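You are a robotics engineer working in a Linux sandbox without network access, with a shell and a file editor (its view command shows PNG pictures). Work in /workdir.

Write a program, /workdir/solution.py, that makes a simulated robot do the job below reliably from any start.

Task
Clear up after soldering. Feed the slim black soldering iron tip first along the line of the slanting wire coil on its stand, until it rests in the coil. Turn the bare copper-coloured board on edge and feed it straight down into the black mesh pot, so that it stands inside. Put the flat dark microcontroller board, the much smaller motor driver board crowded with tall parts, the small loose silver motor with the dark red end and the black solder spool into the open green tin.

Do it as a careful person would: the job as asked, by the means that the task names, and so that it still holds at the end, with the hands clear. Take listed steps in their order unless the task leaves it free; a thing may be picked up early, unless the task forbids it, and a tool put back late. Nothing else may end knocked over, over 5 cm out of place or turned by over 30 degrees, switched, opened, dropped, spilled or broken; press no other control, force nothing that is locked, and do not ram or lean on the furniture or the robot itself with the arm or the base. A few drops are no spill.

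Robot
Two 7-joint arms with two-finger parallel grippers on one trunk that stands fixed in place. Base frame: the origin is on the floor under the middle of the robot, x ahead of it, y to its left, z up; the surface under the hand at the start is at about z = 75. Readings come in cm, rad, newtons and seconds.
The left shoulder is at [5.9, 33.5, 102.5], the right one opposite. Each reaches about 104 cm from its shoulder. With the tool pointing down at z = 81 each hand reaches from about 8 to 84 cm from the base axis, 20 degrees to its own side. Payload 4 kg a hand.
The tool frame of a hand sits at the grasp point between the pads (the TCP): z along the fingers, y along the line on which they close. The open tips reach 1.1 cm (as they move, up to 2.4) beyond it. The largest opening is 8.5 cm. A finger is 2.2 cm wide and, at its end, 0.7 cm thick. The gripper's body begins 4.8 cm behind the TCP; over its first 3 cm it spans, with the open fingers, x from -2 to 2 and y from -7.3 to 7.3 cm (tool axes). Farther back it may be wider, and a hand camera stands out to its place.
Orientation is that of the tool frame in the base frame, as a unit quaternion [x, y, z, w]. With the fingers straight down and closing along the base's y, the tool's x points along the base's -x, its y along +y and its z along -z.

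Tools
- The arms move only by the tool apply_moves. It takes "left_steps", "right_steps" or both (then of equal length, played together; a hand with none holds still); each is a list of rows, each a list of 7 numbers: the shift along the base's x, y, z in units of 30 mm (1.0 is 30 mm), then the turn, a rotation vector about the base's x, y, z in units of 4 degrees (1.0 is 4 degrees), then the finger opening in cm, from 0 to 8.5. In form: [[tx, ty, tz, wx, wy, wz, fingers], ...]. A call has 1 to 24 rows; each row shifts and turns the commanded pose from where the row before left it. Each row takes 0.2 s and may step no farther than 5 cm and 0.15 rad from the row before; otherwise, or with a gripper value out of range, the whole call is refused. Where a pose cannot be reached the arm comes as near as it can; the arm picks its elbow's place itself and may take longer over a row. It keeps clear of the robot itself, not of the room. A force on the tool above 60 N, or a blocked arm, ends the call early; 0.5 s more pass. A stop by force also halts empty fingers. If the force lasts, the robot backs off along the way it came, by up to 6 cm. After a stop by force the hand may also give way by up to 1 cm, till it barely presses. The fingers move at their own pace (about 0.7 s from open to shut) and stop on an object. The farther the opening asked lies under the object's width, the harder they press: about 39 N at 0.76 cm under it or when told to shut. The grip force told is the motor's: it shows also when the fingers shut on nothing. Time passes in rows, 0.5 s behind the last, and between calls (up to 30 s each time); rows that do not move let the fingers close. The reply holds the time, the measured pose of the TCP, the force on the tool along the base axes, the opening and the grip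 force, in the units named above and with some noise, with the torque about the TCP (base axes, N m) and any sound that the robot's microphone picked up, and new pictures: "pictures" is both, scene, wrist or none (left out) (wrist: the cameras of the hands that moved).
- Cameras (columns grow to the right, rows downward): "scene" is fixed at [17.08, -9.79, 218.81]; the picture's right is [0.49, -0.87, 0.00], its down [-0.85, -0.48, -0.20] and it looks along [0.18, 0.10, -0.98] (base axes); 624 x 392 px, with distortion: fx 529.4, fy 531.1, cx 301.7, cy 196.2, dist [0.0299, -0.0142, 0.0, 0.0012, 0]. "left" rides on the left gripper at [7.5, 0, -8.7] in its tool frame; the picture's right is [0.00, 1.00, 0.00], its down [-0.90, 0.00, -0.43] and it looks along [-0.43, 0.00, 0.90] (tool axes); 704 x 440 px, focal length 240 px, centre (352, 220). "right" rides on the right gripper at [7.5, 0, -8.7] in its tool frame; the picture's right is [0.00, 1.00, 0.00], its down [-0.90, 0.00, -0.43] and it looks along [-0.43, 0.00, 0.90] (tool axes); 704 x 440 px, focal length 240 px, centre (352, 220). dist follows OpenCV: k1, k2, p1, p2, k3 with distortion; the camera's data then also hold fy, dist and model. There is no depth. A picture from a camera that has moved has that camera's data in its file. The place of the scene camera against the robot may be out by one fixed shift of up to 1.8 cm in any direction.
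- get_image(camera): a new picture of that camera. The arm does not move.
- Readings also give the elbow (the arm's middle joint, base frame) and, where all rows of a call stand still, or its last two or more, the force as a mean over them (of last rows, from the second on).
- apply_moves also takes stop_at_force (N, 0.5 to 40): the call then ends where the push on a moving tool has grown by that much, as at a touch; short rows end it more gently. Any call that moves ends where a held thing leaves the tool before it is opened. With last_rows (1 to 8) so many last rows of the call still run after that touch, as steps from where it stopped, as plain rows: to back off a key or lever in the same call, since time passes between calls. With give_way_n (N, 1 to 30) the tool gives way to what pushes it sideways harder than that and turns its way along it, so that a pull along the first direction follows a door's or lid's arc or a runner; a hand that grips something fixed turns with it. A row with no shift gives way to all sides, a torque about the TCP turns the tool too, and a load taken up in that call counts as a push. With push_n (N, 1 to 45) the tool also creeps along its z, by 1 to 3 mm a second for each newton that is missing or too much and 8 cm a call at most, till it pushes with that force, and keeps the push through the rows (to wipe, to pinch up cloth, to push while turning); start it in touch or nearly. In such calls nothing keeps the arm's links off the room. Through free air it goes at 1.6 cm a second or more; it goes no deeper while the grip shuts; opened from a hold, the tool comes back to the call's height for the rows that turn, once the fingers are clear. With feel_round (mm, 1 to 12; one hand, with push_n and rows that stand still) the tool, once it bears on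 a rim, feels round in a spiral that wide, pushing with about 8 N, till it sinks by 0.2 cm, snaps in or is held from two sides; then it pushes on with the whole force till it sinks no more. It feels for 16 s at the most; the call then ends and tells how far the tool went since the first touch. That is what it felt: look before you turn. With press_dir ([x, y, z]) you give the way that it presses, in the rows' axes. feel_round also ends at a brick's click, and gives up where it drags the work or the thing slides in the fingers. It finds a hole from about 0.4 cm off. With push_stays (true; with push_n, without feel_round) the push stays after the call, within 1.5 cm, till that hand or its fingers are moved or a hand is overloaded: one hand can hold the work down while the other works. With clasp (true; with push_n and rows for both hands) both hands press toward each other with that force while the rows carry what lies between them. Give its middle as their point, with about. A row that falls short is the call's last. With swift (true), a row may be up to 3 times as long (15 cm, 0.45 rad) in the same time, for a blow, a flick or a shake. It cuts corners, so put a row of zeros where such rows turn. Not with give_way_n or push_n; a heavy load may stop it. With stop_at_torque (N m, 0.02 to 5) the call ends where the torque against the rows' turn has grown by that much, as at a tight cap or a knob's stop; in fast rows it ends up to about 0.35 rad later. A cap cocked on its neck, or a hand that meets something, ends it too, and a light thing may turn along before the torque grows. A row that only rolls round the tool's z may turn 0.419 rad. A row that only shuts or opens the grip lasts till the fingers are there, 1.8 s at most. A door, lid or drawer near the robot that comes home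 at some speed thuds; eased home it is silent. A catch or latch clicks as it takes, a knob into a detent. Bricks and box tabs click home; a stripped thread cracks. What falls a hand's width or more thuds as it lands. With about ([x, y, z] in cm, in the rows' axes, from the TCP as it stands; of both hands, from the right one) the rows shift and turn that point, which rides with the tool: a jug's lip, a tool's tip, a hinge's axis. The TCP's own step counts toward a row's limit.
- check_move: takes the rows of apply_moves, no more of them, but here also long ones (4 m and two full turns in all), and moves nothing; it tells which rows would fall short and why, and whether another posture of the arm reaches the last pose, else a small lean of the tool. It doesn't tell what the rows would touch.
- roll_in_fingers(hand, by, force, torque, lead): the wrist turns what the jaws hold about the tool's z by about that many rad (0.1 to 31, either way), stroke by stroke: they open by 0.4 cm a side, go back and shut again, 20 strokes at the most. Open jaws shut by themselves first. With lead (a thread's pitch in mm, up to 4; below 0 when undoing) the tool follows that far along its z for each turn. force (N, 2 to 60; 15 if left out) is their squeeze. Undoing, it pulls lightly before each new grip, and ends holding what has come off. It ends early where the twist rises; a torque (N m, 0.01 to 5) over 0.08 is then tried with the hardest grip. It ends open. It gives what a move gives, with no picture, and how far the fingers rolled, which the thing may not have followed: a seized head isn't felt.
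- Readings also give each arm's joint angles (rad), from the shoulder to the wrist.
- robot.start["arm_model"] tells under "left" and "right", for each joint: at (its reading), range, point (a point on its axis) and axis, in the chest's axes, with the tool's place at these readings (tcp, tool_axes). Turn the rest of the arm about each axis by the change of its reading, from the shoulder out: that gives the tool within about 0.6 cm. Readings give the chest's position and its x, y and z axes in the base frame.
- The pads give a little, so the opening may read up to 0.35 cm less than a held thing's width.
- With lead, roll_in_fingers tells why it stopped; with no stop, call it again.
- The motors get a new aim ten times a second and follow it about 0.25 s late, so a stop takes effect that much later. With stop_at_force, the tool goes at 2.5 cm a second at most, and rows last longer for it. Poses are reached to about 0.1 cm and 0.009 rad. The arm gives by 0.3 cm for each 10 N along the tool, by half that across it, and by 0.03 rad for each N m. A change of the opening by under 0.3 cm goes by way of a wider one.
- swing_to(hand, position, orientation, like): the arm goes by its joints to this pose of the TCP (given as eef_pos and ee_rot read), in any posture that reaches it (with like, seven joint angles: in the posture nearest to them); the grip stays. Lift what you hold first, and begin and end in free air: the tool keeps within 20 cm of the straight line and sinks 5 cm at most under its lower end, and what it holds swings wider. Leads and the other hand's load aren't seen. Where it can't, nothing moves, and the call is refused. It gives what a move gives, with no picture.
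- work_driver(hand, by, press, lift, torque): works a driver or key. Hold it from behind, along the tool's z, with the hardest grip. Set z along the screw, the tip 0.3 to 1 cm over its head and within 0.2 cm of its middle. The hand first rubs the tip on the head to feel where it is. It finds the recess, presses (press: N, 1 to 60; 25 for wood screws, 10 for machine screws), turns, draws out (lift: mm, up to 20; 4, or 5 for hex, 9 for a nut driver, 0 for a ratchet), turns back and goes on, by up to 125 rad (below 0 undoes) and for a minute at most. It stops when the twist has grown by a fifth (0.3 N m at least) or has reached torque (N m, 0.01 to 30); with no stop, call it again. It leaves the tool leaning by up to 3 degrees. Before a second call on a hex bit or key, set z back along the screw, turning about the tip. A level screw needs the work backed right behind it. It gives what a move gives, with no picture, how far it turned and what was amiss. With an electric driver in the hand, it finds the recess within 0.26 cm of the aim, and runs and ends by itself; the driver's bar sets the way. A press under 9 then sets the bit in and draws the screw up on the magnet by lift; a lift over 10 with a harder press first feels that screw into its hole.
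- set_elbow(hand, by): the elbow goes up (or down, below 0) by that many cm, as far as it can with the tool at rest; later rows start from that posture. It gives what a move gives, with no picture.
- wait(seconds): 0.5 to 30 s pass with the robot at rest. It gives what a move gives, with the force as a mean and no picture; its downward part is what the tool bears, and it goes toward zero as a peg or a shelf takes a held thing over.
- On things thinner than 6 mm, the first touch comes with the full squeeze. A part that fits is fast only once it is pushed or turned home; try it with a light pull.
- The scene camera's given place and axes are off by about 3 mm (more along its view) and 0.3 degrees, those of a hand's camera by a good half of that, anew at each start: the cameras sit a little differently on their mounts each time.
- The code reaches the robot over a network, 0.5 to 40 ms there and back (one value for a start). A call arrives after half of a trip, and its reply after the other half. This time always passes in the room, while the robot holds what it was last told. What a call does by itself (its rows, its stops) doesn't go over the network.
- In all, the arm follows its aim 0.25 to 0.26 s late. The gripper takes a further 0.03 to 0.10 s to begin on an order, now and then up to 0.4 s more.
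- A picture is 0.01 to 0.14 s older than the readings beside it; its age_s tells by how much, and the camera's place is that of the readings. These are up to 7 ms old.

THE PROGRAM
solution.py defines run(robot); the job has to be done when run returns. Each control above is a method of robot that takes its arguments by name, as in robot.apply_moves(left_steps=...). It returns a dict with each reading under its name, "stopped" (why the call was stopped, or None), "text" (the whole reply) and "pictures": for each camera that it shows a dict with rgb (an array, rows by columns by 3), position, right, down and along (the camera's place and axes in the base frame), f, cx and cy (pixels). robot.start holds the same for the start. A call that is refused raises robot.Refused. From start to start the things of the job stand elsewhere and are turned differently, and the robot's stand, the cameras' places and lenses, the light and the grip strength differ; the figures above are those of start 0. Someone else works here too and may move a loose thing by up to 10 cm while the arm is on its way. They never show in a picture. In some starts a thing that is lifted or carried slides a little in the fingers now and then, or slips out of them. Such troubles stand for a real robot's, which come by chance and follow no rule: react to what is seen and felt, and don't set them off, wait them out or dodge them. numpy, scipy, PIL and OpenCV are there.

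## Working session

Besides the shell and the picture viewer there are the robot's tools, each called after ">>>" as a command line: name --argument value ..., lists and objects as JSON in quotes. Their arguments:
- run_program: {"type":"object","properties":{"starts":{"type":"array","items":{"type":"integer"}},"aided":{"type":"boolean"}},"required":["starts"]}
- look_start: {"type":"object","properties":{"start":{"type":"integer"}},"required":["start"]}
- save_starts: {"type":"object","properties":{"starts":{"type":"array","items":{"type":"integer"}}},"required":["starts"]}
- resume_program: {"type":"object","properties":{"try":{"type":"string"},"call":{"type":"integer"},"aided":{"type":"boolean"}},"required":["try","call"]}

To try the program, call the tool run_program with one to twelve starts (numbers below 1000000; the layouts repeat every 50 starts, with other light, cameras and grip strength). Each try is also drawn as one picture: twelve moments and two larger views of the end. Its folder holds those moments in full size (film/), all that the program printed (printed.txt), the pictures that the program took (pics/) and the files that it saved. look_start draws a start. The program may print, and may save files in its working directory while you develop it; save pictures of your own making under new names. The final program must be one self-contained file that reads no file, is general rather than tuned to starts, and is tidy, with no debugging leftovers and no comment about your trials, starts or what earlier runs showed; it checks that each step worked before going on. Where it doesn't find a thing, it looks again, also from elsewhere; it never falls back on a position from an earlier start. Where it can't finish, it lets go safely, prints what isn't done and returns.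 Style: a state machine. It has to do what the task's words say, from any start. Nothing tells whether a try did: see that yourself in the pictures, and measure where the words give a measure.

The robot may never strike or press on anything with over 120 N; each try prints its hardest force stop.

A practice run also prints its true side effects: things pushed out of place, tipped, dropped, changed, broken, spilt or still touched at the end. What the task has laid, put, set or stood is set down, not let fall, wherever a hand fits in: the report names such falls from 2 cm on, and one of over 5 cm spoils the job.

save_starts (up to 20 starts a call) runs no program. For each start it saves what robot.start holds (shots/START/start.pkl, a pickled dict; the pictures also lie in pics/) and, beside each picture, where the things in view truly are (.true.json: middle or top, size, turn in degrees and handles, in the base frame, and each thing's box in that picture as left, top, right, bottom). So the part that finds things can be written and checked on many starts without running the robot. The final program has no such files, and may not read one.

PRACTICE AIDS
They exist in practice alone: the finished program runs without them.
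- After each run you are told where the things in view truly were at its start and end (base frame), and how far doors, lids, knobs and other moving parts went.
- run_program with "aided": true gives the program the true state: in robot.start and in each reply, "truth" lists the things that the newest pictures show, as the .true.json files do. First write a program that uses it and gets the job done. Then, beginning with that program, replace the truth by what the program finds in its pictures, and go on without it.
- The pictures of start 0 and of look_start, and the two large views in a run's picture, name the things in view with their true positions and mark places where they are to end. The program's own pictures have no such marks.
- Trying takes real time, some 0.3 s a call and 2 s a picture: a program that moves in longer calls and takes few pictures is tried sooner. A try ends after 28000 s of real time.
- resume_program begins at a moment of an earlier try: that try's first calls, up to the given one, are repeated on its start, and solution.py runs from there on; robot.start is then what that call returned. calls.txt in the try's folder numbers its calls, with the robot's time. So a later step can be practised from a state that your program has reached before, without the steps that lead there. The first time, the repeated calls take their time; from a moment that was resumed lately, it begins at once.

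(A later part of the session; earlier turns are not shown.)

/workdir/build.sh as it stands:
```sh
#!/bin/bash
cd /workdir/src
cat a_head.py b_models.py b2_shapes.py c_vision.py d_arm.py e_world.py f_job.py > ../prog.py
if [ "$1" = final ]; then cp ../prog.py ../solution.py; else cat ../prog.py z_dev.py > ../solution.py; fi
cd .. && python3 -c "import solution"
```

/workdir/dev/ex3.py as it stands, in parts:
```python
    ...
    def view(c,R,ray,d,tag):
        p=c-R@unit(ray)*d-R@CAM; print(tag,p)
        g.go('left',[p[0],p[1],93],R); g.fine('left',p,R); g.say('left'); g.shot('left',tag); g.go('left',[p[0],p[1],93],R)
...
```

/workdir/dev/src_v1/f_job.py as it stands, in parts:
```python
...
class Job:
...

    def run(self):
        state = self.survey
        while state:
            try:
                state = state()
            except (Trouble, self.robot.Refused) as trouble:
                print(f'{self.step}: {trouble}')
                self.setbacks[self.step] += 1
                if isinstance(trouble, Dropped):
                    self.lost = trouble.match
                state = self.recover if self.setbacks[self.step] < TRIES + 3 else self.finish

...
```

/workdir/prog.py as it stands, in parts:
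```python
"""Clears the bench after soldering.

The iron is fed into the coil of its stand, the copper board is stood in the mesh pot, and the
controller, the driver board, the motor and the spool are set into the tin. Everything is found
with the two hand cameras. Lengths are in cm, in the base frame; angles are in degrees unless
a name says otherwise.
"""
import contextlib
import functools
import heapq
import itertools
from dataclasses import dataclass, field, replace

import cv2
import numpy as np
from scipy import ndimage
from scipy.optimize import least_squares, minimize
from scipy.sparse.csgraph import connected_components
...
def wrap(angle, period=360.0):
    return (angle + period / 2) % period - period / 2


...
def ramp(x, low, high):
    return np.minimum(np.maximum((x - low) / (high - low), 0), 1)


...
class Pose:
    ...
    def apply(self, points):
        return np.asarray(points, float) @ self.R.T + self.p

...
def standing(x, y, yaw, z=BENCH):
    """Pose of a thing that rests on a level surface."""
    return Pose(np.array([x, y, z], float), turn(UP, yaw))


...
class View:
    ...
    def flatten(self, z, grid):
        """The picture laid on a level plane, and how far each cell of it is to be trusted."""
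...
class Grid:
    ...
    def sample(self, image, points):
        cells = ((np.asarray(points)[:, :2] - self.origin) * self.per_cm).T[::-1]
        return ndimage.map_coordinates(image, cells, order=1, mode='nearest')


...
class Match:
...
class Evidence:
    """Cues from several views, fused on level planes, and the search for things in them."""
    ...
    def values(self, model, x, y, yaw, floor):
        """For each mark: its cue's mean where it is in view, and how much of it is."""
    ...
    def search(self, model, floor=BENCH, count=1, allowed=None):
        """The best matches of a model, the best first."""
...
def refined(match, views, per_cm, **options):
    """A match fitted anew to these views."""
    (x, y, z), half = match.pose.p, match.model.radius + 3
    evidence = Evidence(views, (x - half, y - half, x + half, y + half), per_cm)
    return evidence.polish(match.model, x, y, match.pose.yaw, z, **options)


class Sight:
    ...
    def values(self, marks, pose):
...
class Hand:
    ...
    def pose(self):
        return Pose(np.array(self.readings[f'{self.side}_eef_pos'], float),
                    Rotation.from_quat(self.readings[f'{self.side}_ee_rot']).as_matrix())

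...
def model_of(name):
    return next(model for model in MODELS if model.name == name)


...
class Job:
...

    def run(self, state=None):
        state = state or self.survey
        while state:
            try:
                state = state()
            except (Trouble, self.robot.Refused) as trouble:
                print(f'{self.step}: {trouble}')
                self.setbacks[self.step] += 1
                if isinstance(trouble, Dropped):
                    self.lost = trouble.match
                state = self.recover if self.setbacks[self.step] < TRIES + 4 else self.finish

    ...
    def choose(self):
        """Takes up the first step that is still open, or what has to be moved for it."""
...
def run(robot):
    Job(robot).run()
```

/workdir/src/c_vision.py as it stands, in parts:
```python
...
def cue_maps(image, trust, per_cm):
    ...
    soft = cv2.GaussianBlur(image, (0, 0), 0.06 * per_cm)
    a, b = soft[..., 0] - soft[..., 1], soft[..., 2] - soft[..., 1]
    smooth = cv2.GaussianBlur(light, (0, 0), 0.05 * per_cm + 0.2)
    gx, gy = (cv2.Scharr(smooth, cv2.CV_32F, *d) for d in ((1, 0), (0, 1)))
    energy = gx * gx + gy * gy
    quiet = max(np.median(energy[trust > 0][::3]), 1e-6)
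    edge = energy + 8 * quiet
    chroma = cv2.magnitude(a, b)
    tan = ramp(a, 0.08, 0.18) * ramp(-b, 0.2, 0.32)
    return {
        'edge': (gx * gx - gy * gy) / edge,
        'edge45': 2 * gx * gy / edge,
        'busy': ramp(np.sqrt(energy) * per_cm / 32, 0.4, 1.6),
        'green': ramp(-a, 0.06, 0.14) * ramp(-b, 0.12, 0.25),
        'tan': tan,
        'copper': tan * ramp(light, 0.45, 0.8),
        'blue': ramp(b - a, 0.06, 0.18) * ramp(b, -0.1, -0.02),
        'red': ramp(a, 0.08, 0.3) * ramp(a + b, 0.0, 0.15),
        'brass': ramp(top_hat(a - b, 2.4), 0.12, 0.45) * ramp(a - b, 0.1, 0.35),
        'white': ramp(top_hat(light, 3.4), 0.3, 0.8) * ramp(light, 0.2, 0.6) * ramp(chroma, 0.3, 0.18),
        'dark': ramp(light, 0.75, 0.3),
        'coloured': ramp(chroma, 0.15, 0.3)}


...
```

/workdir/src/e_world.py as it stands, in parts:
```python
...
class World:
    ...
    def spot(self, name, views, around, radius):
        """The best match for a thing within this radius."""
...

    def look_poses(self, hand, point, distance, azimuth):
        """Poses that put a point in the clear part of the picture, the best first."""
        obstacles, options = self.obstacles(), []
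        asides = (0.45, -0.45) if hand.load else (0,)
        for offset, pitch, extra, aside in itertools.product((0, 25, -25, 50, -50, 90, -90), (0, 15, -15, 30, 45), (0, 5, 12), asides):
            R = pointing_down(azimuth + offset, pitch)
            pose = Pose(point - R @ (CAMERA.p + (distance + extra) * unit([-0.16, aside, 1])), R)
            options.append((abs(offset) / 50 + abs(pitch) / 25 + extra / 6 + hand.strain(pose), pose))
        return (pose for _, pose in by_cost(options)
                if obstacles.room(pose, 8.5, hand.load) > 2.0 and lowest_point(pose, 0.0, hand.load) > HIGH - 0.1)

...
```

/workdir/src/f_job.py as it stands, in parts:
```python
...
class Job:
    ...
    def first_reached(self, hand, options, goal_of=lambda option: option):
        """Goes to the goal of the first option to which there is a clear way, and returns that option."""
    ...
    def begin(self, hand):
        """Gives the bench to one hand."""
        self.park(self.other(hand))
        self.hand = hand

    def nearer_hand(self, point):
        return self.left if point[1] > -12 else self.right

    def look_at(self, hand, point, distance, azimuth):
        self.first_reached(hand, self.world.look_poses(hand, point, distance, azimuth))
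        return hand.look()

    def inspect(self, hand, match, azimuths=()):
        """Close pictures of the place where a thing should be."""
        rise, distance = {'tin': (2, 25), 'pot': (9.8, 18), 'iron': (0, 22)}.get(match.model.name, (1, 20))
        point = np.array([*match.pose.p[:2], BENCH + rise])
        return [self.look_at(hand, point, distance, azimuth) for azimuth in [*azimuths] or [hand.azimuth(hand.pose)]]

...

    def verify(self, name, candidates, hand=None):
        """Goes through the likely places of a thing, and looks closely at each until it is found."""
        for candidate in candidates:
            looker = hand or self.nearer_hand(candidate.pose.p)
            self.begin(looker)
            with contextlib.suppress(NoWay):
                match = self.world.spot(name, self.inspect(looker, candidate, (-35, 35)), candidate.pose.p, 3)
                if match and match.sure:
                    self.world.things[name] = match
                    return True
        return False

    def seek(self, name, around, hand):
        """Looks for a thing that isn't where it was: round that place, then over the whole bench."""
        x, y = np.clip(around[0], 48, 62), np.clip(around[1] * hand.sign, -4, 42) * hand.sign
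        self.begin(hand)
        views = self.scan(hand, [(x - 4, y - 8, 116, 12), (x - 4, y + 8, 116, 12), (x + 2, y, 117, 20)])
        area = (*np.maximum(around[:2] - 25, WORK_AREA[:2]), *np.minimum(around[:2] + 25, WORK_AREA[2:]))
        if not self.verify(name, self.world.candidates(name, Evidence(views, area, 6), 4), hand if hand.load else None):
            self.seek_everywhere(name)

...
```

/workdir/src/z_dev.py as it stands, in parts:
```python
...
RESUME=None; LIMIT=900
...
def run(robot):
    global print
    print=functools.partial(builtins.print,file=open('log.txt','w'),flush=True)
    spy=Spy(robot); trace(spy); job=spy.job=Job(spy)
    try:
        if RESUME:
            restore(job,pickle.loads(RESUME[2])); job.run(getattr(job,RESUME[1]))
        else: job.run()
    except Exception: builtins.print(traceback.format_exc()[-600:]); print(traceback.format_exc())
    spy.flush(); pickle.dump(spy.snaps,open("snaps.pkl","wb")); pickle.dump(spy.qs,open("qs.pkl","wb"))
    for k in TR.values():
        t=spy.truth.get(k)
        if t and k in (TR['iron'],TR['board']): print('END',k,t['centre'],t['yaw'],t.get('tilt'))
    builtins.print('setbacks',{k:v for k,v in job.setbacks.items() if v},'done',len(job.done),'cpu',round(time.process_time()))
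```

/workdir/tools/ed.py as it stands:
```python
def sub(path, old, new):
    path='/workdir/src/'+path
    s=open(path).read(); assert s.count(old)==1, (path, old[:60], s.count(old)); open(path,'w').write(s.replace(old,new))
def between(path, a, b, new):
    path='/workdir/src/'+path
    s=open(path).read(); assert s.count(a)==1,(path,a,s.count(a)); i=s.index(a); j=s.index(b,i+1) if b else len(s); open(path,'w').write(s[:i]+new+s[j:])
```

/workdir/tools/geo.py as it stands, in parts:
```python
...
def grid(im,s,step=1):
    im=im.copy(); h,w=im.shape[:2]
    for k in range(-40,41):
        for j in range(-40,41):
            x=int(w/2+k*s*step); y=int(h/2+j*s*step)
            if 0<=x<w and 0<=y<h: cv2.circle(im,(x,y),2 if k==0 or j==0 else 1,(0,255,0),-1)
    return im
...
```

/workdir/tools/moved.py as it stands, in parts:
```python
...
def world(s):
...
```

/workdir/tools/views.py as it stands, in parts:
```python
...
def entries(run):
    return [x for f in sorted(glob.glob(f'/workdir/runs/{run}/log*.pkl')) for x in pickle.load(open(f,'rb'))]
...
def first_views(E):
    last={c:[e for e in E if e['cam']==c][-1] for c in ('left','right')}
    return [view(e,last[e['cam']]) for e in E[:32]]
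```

View /workdir/v/pp.png

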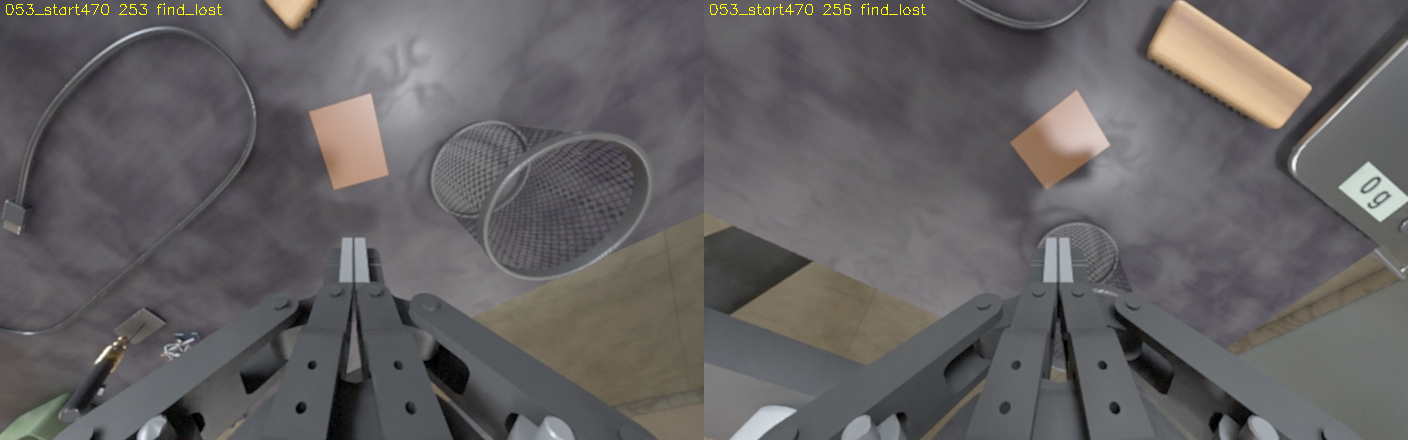

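```bash
cd /workdir; cat > /tmp/x1.py <<'E'
from tools.views import *
E=entries('053_start470')
vs=[view(e) for e in E if e['n'] in (253,256)]
m=S.model_of('board')
ev=S.Evidence(vs,(62,-52,77,-37),14)
print(np.round(ev.values(m,69.65,-44.74,70,75)[0],2))
for v in vs:
    im,tr=v.flatten(75.16,ev.grid)
    P=S.standing(69.65,-44.74,70)
    for y in (-2.5,-1,1,2.5):
      o=[]
      for x in (-1.8,0,1.8):
        pts=P.apply(np.column_stack([np.random.uniform(-.3,.3,(50,2))+(x,y),np.zeros(50)]))
        c=np.array([ev.grid.sample(im[...,k],pts).mean() for k in range(3)])
        o.append(np.round([c[0]-c[1],c[2]-c[1],c.mean()],2))
      print(*o)
    print()
E
python3 /tmp/x1.py | cut -c1-150 | head -30
```

```text
[0.86 0.15 0.15 0.  ]
[ 0.15 -0.13  1.16] [ 0.23 -0.18  1.01] [ 0.29 -0.25  0.87]
[ 0.18 -0.15  1.1 ] [ 0.25 -0.2   0.96] [ 0.31 -0.28  0.82]
[ 0.24 -0.2   0.98] [ 0.28 -0.25  0.9 ] [ 0.35 -0.36  0.53]
[ 0.28 -0.24  0.92] [ 0.3  -0.28  0.86] [ 0.33 -0.33  0.72]

[ 0.1  -0.09  1.26] [ 0.11 -0.1   1.25] [ 0.18 -0.14  1.11]
[ 0.31 -0.3   0.52] [ 0.13 -0.11  1.22] [ 0.19 -0.15  1.08]
[ 0.39 -0.46  0.31] [ 0.34 -0.36  0.45] [ 0.35 -0.38  0.44]
[ 0.37 -0.4   0.37] [ 0.36 -0.38  0.39] [ 0.36 -0.4   0.39]
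```

```bash
cd /workdir; cat > /tmp/x2.py <<'E'
from tools.views import *
import sys,os
old=S.cue_maps
def mk(g0,k,l0,l1):
  def new(image,trust,per_cm):
    c=old(image,trust,per_cm)
    light = cv2.transform(image, np.full((1, 3), 1 / 3))
    soft = cv2.GaussianBlur(image, (0, 0), 0.06 * per_cm)
    a, b = soft[..., 0] - soft[..., 1], soft[..., 2] - soft[..., 1]
    g=1+k*S.ramp(light,g0,1.3)
    c['copper']=S.ramp(a*g,.08,.18)*S.ramp(-b*g,.2,.32)*S.ramp(light,l0,l1)
    return c
  return new
V=[old,mk(0.7,1.6,0.25,0.55),mk(0.7,1.6,0.45,0.8)]
m=S.model_of('board')
if sys.argv[1]=='0':
  E=entries('053_start470')
  for ns in ((253,256),(253,),(256,),(246,248,250)):
    vs=[view(e) for e in E if e['n'] in ns]; o=[]
    for f in V:
        S.cue_maps=f; o.append(round(S.refined(S.Match(m,S.standing(69.65,-44.74,70),1),vs,14).score,2))
    print(ns,o)
runs=sorted(r for r in os.listdir('runs') if r[:3] in ('053','052','049') and glob.glob(f'runs/{r}/log00.pkl'))[int(sys.argv[1])::2]
for r in runs:
    E=entries(r); vs=first_views(E); o=[]
    T=E[31]['truth']
    for f in V[:2]:
        S.cue_maps=f; ev=S.Evidence(vs,S.WORK_AREA,6)
        c=ev.search(m,75,3); t=T['motor driver board']
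        d=S.refined(S.Match(S.model_of('driver'),S.standing(*t['centre'][:2],t['yaw']),1),vs,6).score
        o.append(f"{[round(x.score,2) for x in c]} {c[1].pose.p[:2].round()} d{d:.2f}")
    print(r,*o,flush=True)
E
(python3 /tmp/x2.py 0 > /tmp/o0 2>&1 &  python3 /tmp/x2.py 1 > /tmp/o1 2>&1; wait); cat /tmp/o0 /tmp/o1 | cut -c1-150 | head -40
```

```text
(253, 256) [0.3, 0.76, 0.66]
(253,) [0.44, 0.94, 0.88]
(256,) [0.1, 0.58, 0.4]
(246, 248, 250) [0.42, 0.81, 0.81]
049_start211 [0.96, 0.85, 0.83] [ 66. -31.] d0.53 [0.96, 0.86, 0.84] [ 66. -31.] d0.53
049_start253 [0.95, 0.84, 0.81] [ 61. -16.] d0.60 [0.96, 0.82, 0.36] [ 61. -16.] d0.60
049_start259 [0.94, 0.84, 0.32] [ 52. -37.] d0.59 [0.97, 0.87, 0.36] [ 52. -38.] d0.59
049_start266 [0.95, 0.85, 0.36] [ 40. -13.] d0.51 [0.94, 0.43, 0.39] [ 87. -45.] d0.51
049_start274 [0.97, 0.88, 0.86] [ 62. -15.] d0.52 [0.97, 0.88, 0.34] [ 62. -15.] d0.52
052_start402 [0.96, 0.84, 0.82] [ 53. -24.] d0.48 [0.96, 0.42, 0.38] [ 87. -50.] d0.48
052_start411 [0.97, 0.86, 0.85] [ 67. -30.] d0.55 [0.97, 0.86, 0.37] [ 66. -30.] d0.55
052_start424 [0.96, 0.86, 0.86] [ 62. -15.] d0.50 [0.97, 0.87, 0.87] [ 62. -15.] d0.50
052_start429 [0.97, 0.87, 0.85] [ 57. -20.] d0.54 [0.97, 0.87, 0.38] [ 57. -20.] d0.54
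052_start433 [0.95, 0.85, 0.83] [ 50. -38.] d0.51 [0.97, 0.86, 0.39] [ 51. -38.] d0.51
053_start450 [0.97, 0.86, 0.86] [50. -7.] d0.56 [0.97, 0.87, 0.42] [50. -7.] d0.56
053_start456 [0.96, 0.84, 0.83] [ 44. -22.] d0.52 [0.95, 0.83, 0.35] [ 44. -22.] d0.52
053_start467 [0.97, 0.87, 0.86] [ 60. -14.] d0.53 [0.97, 0.87, 0.86] [ 60. -14.] d0.53
053_start473 [0.95, 0.85, 0.83] [ 44. -17.] d0.57 [0.95, 0.85, 0.37] [ 44. -17.] d0.57
053_start484 [0.95, 0.85, 0.85] [ 47. -42.] d0.55 [0.97, 0.87, 0.42] [ 47. -42.] d0.55
049_start251 [0.93, 0.82, 0.32] [ 56. -18.] d0.48 [0.94, 0.83, 0.35] [ 56. -18.] d0.48
049_start255 [0.94, 0.83, 0.38] [ 43. -37.] d0.57 [0.96, 0.86, 0.38] [ 44. -37.] d0.57
049_start263 [0.97, 0.87, 0.84] [ 52. -21.] d0.57 [0.98, 0.87, 0.43] [ 52. -21.] d0.57
049_start270 [0.95, 0.85, 0.84] [ 65. -42.] d0.59 [0.96, 0.86, 0.85] [ 65. -42.] d0.59
049_start281 [0.97, 0.84, 0.84] [ 44. -37.] d0.61 [0.97, 0.85, 0.85] [ 44. -37.] d0.61
052_start409 [0.95, 0.85, 0.32] [ 52. -38.] d0.52 [0.96, 0.86, 0.35] [ 52. -38.] d0.52
052_start421 [0.97, 0.87, 0.86] [ 49. -29.] d0.54 [0.97, 0.85, 0.38] [ 49. -29.] d0.54
052_start425 [0.96, 0.86, 0.84] [ 41. -34.] d0.51 [0.96, 0.87, 0.44] [ 41. -34.] d0.51
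052_start430 [0.91, 0.81, 0.8] [51.  2.] d0.56 [0.91, 0.8, 0.35] [51.  2.] d0.56
052_start437 [0.93, 0.83, 0.33] [ 50. -31.] d0.56 [0.94, 0.83, 0.37] [ 50. -31.] d0.56
053_start453 [0.97, 0.86, 0.85] [ 61. -16.] d0.61 [0.97, 0.85, 0.36] [ 61. -16.] d0.61
053_start462 [0.96, 0.85, 0.84] [ 55. -30.] d0.52 [0.96, 0.49, 0.43] [ 87. -55.] d0.52
053_start470 [0.95, 0.84, 0.33] [ 65. -42.] d0.54 [0.96, 0.86, 0.36] [ 65. -42.] d0.54
053_start478 [0.96, 0.87, 0.85] [ 43. -18.] d0.63 [0.96, 0.86, 0.36] [ 43. -18.] d0.63
053_start488 [0.95, 0.85, 0.31] [ 52. -24.] d0.53 [0.97, 0.86, 0.35] [ 52. -24.] d0.53
```

```bash
cd /workdir; for r in 456 473; do grep -B7 -A6 "fell short" runs/053_start$r/log.txt | grep -v "fingers" | cut -c1-230; echo; done;  grep -B12 "fingers missed\|met something" runs/053_start450/log.txt | cut -c1-170; cat src/d_arm.py
```

```text
   [187] 251.1 left stopped in row 10 (left hand): the force on the tool changed p[52.59, -19.98, 77.22] F[0.5, 0.1, 1.4] w5.71
   [190] HELD board off [-0.06 -0.    0.01] -0.2 w 4.98 z 78.7
[190] hand_over board/board t=255.3 cpu=32
   [193] HELD board off [-4.19 -0.7   4.57] -29.1 w 4.8 z 81.5
   [195] HELD board off [-4.47 -0.46  5.19] -39.7 w 0.0 z 81.5
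   [195] 264.6 right stopped in row 3 (left hand): the held thing left the tool;  p[40.78, -40.52, 104.99] F[0.5, -0.9, -0.3] w1.99
board: the right arm fell short
[195] recover board/board t=264.6 cpu=32
   [197] HELD board off [ 2.34 -0.7   5.15] -0.3 w 0.0 z 79.0
[198] recover board/board t=268.2 cpu=32
[199] find_lost board/board t=270.1 cpu=32
   [212] spot r3 v2 board#1 0.98 seen 0.99 [ 52.7  -10.07  75.  ] 24 err [0.1  0.03] -0.1

   [180] spot r2.5 v1 board#1 0.99 seen 0.97 [ 48.81 -18.13  75.  ] 8 err [ 0.01 -0.03] -0.5
   [185] 241.0 left stopped in row 10 (left hand): the force on the tool changed p[48.73, -18.53, 77.21] F[-0.4, 0.5, 0.8] w5.74
   [188] HELD board off [ 0.03 -0.02 -0.02] -0.2 w 4.96 z 78.6
[188] hand_over board/board t=244.9 cpu=31
   [192] HELD board off [-4.77  3.56  4.82] -39.9 w 0.02 z 81.6
   [192] 250.4 right stopped in row 5 (left hand): the held thing left the tool;  p[42.65, -37.38, 102.92] F[0.3, -0.3, -0.3] w1.99
board: the right arm fell short
[192] recover board/board t=250.4 cpu=32
   [196] HELD board off [-12.8    1.5   -0.56] -0.1 w 0.02 z 78.9
[197] recover board/board t=256.5 cpu=32
[198] find_lost board/board t=258.3 cpu=32
   [211] spot r3 v2 board#1 0.99 seen 0.99 [50.46 -9.81 75.  ] 172 err [-0.04 -0.01] -0.1

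   [148] 201.2 left stopped in row 5 (left hand): the held thing left the tool;  p[49.88, -6.59, 78.75] F[1.1, 0.5, -0.4] w0.03
board: the board left the fingers
[149] recover board/board t=202.4 cpu=32
[150] find_lost board/board t=204.3 cpu=32
   [163] spot r3 v2 board#1 0.99 seen 0.99 [49.17 -6.82 75.  ] 14 err [ 0.07 -0.02] -0.4
[163] take_board board/board t=218.9 cpu=32
   [167] spot r2.5 v1 board#1 0.99 seen 0.97 [49.21 -6.81 75.  ] 14 err [ 0.11 -0.01] -0.4
   [170] spot r2.5 v1 board#1 0.99 seen 0.97 [49.18 -6.83 75.  ] 14 err [ 0.08 -0.03] -0.4
   [174] 233.3 left stopped in row 10 (left hand): the force on the tool changed p[49.26, -7.17, 77.21] F[-0.1, 0.1, -0.1] w5.7
   TRUTH copper perfboard [49.1, -6.8, 75.1] -> [49.8, -6.9, 75.1] -166.0 0
   [176] fingers left 3.70 w3.78 g3.4 F[-2.1, 1.0, 9.3] p[49.3  -7.34 77.58] z[ 0.1  -0.33 -0.94] az-76
   [177] fingers left 5.70 w5.68 g0.0 F[0.4, 0.5, -0.2] p[49.29 -7.34 77.53] z[ 0.1  -0.33 -0.94] az-76
board: the fingers missed the board
--
[289] take_part driver/driver t=390.7 cpu=44
   [292] spot r2.5 v1 driver#6 0.75 seen 0.97 [65.56 15.88 75.  ] 173 err [-0.04 -0.02] -2.8
   TRUTH motor driver board [65.6, 15.9, 76.4] -> [68.1, 20.4, 76.4] 174.0 0
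   TRUTH motor driver board [68.1, 20.4, 76.4] -> [68.3, 20.6, 76.4] 174.0 0
   [295] spot r2.5 v1 driver#6 0.17 seen 0.96 [67.   18.57 75.  ] -133 err [-1.3  -2.03] 52.9
   [295] spot r14 v1 driver#6 0.69 seen 0.92 [67.96 19.63 75.  ] 169 err [-0.34 -0.97] -5.0
   TRUTH motor driver board [68.3, 20.6, 76.4] -> [69.8, 23.4, 76.4] 173.0 0
   [302] spot r2.5 v2 driver#6 0.12 seen 0.99 [69.52 22.18 75.  ] -96 err [-0.28 -1.22] 90.9
   [302] spot r14 v2 driver#6 0.71 seen 0.98 [70.02 23.4  75.  ] 174 err [0.22 0.  ] 1.1
   [305] spot r2.5 v1 driver#6 0.63 seen 0.97 [69.8  23.38 75.  ] 174 err [ 0.   -0.02] 1.1
   [308] spot r2.5 v1 driver#6 0.65 seen 0.97 [69.93 23.37 75.  ] 175 err [ 0.13 -0.03] 2.4
   [312] 409.7 left stopped in row 2 (left hand): the force on the tool changed  p[69.27, 23.66, 82.08] F[0.1, 0.5, 4.5] w4.13
driver: the fingers met something beside the driver

# ---------------------------------------------------------------- the hands

USUAL_POSTURE = [0.0, 0.3, 0.0, 1.3, 0.0, 1.5, 0.0]         # joint angles in rad: elbow up, camera ahead
SHUT = 0.08                                     # fingers that stand closer than this hold nothing


class Trouble(Exception):
    """A step went wrong and has to be taken up again."""


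class NoWay(Trouble):
    """A hand can't get to where it is needed."""


class Dropped(Trouble):
    def __init__(self, match):
        super().__init__(f'the {match.model.name} left the fingers')
        self.match = match


def swing_and_azimuth(R):
    """Splits tool axes into the lean from straight down (a rotation vector) and the turn about the vertical."""
    size = np.hypot(R[0, 2], R[1, 2])
    swing = np.array([R[1, 2], -R[0, 2], 0.0]) * np.arctan2(size, -R[2, 2]) / max(size, 1e-9)
    return swing, bearing(cv2.Rodrigues(-swing)[0] @ R[:, 0])


def perch(y):
    """A pose high over the bench, where an arm has room to change its posture."""
    return Pose(np.array([47.0, np.clip(y, -34, 34), 114.0]), pointing_down(0))


class Hand:
    """One arm with its gripper and camera."""

    def __init__(self, robot, side, readings):
        self.robot, self.side, self.readings = robot, side, readings
        self.sign = 1 if side == 'left' else -1
        self.shoulder = np.array([5.9, 33.5 * self.sign, 102.5])
        self.home = Pose(np.array([40.0, 42.0 * self.sign, 106.0]), pointing_down(0))
        self.aim = 8.5                          # the opening last asked for
        self.load = None
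        self.mount = Pose(np.zeros(3))
        self.bench_colour = np.full(3, 40.0)

    @property
    def pose(self):
        return Pose(np.array(self.readings[f'{self.side}_eef_pos'], float),
                    Rotation.from_quat(self.readings[f'{self.side}_ee_rot']).as_matrix())

    @property
    def width(self):
        return float(np.clip(self.readings[f'{self.side}_grip_width'], 0, 8.5))

    @property
    def winding(self):
        """How far the shoulder has turned round or the wrist has flipped over; from 1 on it hampers the arm."""
        q = self.readings[f'{self.side}_joint angles']
        return max(abs(q[0]), abs(q[4]) if q[5] < -0.3 else 0) / 1.9

    def body(self):
        """Points on the hand and on what it holds."""
        points = [edge_points(gripper_boxes(round(self.width, 1)), 1.2)]
        if self.load:
            points.append(self.load.pose.apply(SURFACES[self.load.model]))
        return self.pose.apply(np.vstack(points))

    def outward(self, pose):
        """From the shoulder to the wrist."""
        return pose.back(31).p - self.shoulder

    def azimuth(self, pose):
        """The camera side's azimuth, counted so that it never passes the wrist's stop."""
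        arm = bearing(self.outward(pose))
        return arm + wrap(swing_and_azimuth(pose.R)[1] - arm)

    def strain(self, pose):
        """How near a pose lies to the arm's limits; infinite beyond them."""
        arm = self.outward(pose)
        span = np.linalg.norm(arm)
        twist = abs(self.azimuth(pose) - bearing(arm))
        if not 25 < span < 71.5 or twist > 150:
            return np.inf
        dip = np.degrees(np.arccos((span ** 2 + 31.4 ** 2 - 42.1 ** 2) / (2 * span * 31.4)))
        forearm = turn([-arm[1], arm[0], 0], dip) @ arm / span
        bend = np.degrees(np.arccos(np.clip(forearm @ pose.R[:, 2], -1, 1)))
        if bend > 110:
            return np.inf
        return float(ramp(span, 65, 71.5) + ramp(twist, 90, 150) + ramp(bend, 95, 110) + ramp(bend, 20, 0))

    def between(self, a, b, step, angle, eased=False):
        """Poses from a to b, no farther apart than this step and angle."""
        swings = [swing_and_azimuth(pose.R)[0] for pose in (a, b)]
        first, last = self.azimuth(a), self.azimuth(b)
        total = np.degrees(np.linalg.norm(swings[1] - swings[0])) + abs(last - first)
        count = max(np.linalg.norm(b.p - a.p) / step, total / angle, 1e-3)
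        shares = np.linspace(0, 1, int(np.ceil(count * (1.5 if eased else 1))) + 1)[1:]
        if eased:
            shares = shares ** 2 * (3 - 2 * shares)
        return [Pose(a.p + (b.p - a.p) * t, cv2.Rodrigues(swings[0] * (1 - t) + swings[1] * t)[0]
                     @ pointing_down(first + (last - first) * t)) for t in shares]

    def rows(self, poses):
        chain = [self.pose, *poses]
        return [[*map(float, (b.p - a.p) / 3), *map(float, np.degrees(Rotation.from_matrix(b.R @ a.R.T).as_rotvec()) / 4),
                 float(self.aim)] for a, b in zip(chain, chain[1:])]

    def can_follow(self, waypoints):
        """Asks the robot whether the arm gets through these poses."""
        try:
            reply = self.robot.check_move(**{f'{self.side}_steps': self.rows(self.path(waypoints, 40, 50)[:24])})
        except self.robot.Refused:
            return False
        return not reply.get(f'{self.side} hand would fall short')

    def send(self, rows, **options):
        """One call of the robot; tells why it was stopped, if it was."""
        self.readings.update(self.robot.apply_moves(**{f'{self.side}_steps': rows}, **options))
        return self.readings['stopped'] or ''

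    def play(self, rows, guard=None):
        """Plays rows; tells whether the guard force ended them."""
        for first in range(0, len(rows), 24):
            stopped = self.send(rows[first:first + 24], **({'stop_at_force': guard} if guard else {}))
            emptied = 'held thing left' in stopped
            if self.load and (emptied or self.width < max(self.load.width - 0.55, SHUT)):
                raise self.fate_of_load()
            if emptied:
                break
            if stopped and guard:
                return True
            if stopped:
                raise Trouble(f'the {self.side} arm was stopped')
        return False

    def fate_of_load(self):
        """Shuts the fingers to feel whether a load that has slipped is still between them."""
        load, self.aim = self.load, 0.0
        self.send(self.rows([self.pose] * 3))
        if self.width < SHUT:
            self.load = None
            return Dropped(Match(load.model, self.pose @ load.pose, 0.0))
        self.load = replace(load, width=self.width)
        return Trouble(f'the {load.model.name} has turned in the fingers')

    def path(self, waypoints, step, angle, eased=False):
        chain = [self.pose, *waypoints]
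        return [pose for a, b in zip(chain, chain[1:]) for pose in self.between(a, b, step, angle, eased)]

    def move(self, *waypoints):
        """Goes through free air."""
        step, angle = (3.0, 7.0) if self.load else (4.5, 8.0)
        self.play(self.rows(self.path(waypoints, step, angle, eased=True)))
        distance, angle = self.pose.gap(waypoints[-1])
        if distance > 1.2 or angle > 5:
            raise Trouble(f'the {self.side} arm fell short')

    def swing(self, goal):
        """Goes by the joints into the arm's usual posture, if the robot finds a way there."""
        with contextlib.suppress(self.robot.Refused):
            self.readings.update(self.robot.swing_to(hand=self.side, position=goal.p.tolist(), like=USUAL_POSTURE,
                                                     orientation=Rotation.from_matrix(goal.R).as_quat().tolist()))

    def untwist(self, height):
        """Goes to this height while the last joint turns to the middle of its range."""
        here, twist = self.pose, np.degrees(self.readings[f'{self.side}_joint angles'][6]) * self.sign
        self.play(self.rows([Pose(here.p + (height - here.p[2]) * t * UP, here.R @ turn(UP, -twist * t))
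                             for t in np.linspace(0, 1, 25)[1:]]))

    def settle(self, goal, tolerance=0.08):
        """Takes out the small error that a move leaves."""
        for _ in range(3):
            distance, angle = self.pose.gap(goal)
            if distance > tolerance or angle > 5 * tolerance:
                self.play(self.rows([*self.between(self.pose, goal, 1.0, 3.0), goal]))

    def glide(self, *waypoints, step=1.2):
        """Goes gently, close by other things."""
        self.play(self.rows(self.path(waypoints, step, 4.0, eased=True)))

    def creep(self, *waypoints, step, guard):
        """Goes slowly and stops at a touch; tells whether it did."""
        return self.play(self.rows([*self.path(waypoints, step, 2.0), waypoints[-1]]), guard)

    def fingers(self, opening):
        self.aim = float(np.clip(opening, 0, 8.5))
        self.play(self.rows([self.pose] * 3))

    def let_go(self, spare):
        self.load = None
        self.fingers(self.width + spare)

    def look(self):
        picture = self.robot.get_image(camera=self.side)['pictures'][self.side]
        return View(picture, self.mount, self.bench_colour, self.width, self.load)
```

```bash
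cd /workdir; cat > /tmp/e1.py <<'E'
from tools.ed import *
sub('c_vision.py',"""    tan = ramp(a, 0.08, 0.18) * ramp(-b, 0.2, 0.32)
""","""    paling = 1 + 1.6 * ramp(light, 0.7, 1.3)    # by how much glare washes a colour out
""")
sub('c_vision.py',"""        'tan': tan,
        'copper': tan * ramp(light, 0.45, 0.8),
""","""        'tan': ramp(a, 0.08, 0.18) * ramp(-b, 0.2, 0.32),
        'copper': ramp(a * paling, 0.08, 0.18) * ramp(-b * paling, 0.2, 0.32) * ramp(light, 0.25, 0.55),
""")
sub('e_world.py','''    def look_poses(self, hand, point, distance, azimuth):
        """Poses that put a point in the clear part of the picture, the best first."""''','''    def look_poses(self, hand, point, distance, azimuth, slant):
        """Poses that put a point in the clear part of the picture, those nearest to this azimuth and pitch first."""''')
sub('e_world.py',"abs(offset) / 50 + abs(pitch) / 25","abs(offset) / 50 + abs(pitch - slant) / 25")
sub('f_job.py',"""    def look_at(self, hand, point, distance, azimuth):
        self.first_reached(hand, self.world.look_poses(hand, point, distance, azimuth))""","""    def look_at(self, hand, point, distance, azimuth, slant=0):
        self.first_reached(hand, self.world.look_poses(hand, point, distance, azimuth, slant))""")
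sub('f_job.py',"def inspect(self, hand, match, azimuths=()):","def inspect(self, hand, match, azimuths=(), slant=0):")
sub('f_job.py',"self.look_at(hand, point, distance, azimuth) for azimuth in [*","self.look_at(hand, point, distance, azimuth, slant) for azimuth in [*")
between('f_job.py','''    def verify(self''','''    def seek(self''','''    def verify(self, name, candidates, hand=None):
        """Looks closely at the likely places of a thing until it is found; in doubt also at a slant, past any glare."""
        for slant in (0, 30):
            doubtful = []
            for candidate in candidates:
                looker = hand or self.nearer_hand(candidate.pose.p)
                self.begin(looker)
                with contextlib.suppress(NoWay):
                    match = self.world.spot(name, self.inspect(looker, candidate, (-35, 35), slant), candidate.pose.p, 3)
                    if match and match.sure:
                        self.world.things[name] = match
                        return True
                    if match and match.odds > 0.4:
                        doubtful.append(match)
            candidates = doubtful[:1]
        return False

''')
E
cat tools/ed.py; python3 -c "exec(open('/tmp/e1.py').read())" && ./build.sh; grep -n -A22 "def verify" src/f_job.py | tail -8
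cat > /tmp/x3.py <<'E'
# close views of the board: error and score, new cue
from tools.views import *
import sys,os
m=S.model_of('board')
runs=sorted(r for r in os.listdir('runs') if r[:3] in ('053','052','049','045','044') and glob.glob(f'runs/{r}/log00.pkl'))[int(sys.argv[1])::2]
R=[]
for r in runs:
    for e in entries(r):
        if e['tag'] in('take_board',) and 'board' in e['things'] and not e['load']:
            t=e['truth']['copper perfboard']
            if t['centre'][2]>75.2: continue
            x=S.refined(S.Match(m,S.standing(*t['centre'][:2],t['yaw']),1),[view(e)],14)
            if x.seen>0.7: R.append((x.score,np.linalg.norm(x.pose.p[:2]-t['centre'][:2]),abs(S.wrap(x.pose.yaw-t['yaw'],180))))
R=np.array(R); print(len(R),np.percentile(R,[0,5,50,95,100],axis=0).round(2))
E
(python3 /tmp/x3.py 0 > /tmp/o0 2>&1 &  python3 /tmp/x3.py 1 > /tmp/o1 2>&1; wait); cat /tmp/o0 /tmp/o1 | cut -c1-150 | head -20
```

```text
def sub(path, old, new):
    path='/workdir/src/'+path
    s=open(path).read(); assert s.count(old)==1, (path, old[:60], s.count(old)); open(path,'w').write(s.replace(old,new))
def between(path, a, b, new):
    path='/workdir/src/'+path
    s=open(path).read(); assert s.count(a)==1,(path,a,s.count(a)); i=s.index(a); j=s.index(b,i+1) if b else len(s); open(path,'w').write(s[:i]+new+s[j:])
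144-        return False
145-
146-    def seek(self, name, around, hand):
147-        """Looks for a thing that isn't where it was: round that place, then over the whole bench."""
148-        x, y = np.clip(around[0], 48, 62), np.clip(around[1] * hand.sign, -4, 42) * hand.sign
149-        self.begin(hand)
150-        views = self.scan(hand, [(x - 4, y - 8, 116, 12), (x - 4, y + 8, 116, 12), (x + 2, y, 117, 20)])
151-        area = (*np.maximum(around[:2] - 25, WORK_AREA[:2]), *np.minimum(around[:2] + 25, WORK_AREA[2:]))
89 [[0.98 0.01 0.01]
 [0.98 0.02 0.01]
 [0.99 0.06 0.27]
 [0.99 0.14 0.62]
 [0.99 0.38 0.68]]
71 [[0.24 0.   0.  ]
 [0.98 0.02 0.02]
 [0.99 0.06 0.28]
 [0.99 0.13 0.74]
 [0.99 0.51 0.84]]
```

```bash
cd /workdir; cat > /tmp/e2.py <<'E'
from tools.ed import *
sub('f_job.py',"""    def run(self, state=None):
        state = state or self.survey
""","""    def run(self):
        state = self.survey
""")
sub('z_dev.py',"job.run(getattr(job,RESUME[1]))","job.survey=getattr(job,RESUME[1]); job.run()")
between('a_head.py','"""Clears the bench','import contextlib','''"""Clears the bench after soldering.

The iron is fed into the coil of its stand, the copper board is stood in the mesh pot, and the
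controller, the driver board, the motor and the spool are set into the tin. Everything is found
with the two hand cameras. The job is a state machine (class Job, at the end of the file):

    survey -> choose -> take_iron  -> aim_iron   -> feed_iron  -> leave_iron  -> choose
                     -> take_board -> hand_over  -> feed_board -> check_board -> choose
                     -> take_part  -> place_part -> check_part -> choose
                     -> move_aside -> choose                    (a thing is in the way or hard to take)
                     -> take_pot   -> tip_pot    -> return_pot  (the board has slid down in the pot)
                     -> review     -> finish

A state that goes wrong raises Trouble, which leads through recover and find_lost back to choose.
Lengths are in cm, in the base frame; angles are in degrees unless a name says otherwise.
"""
''')
E
python3 -c "exec(open('/tmp/e2.py').read())" && cp src/z_dev.py dev/z_dev_plain.py && ./build.sh; cp prog.py dev/prog_054.py; python3 -m tools.plan 3 2>&1 | cut -c1-150 | tail -12
```

```text
3: i; ASIDE board r61 p20 r0 3cm; b; c @-4.0,0.2,0.4 c2.2; d @0.8,-4.2,0.4 c2.2; m @2.4,3.4,0.4 c2.2; s @5.4,-0.0,0.4 c1.0;  1s
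```

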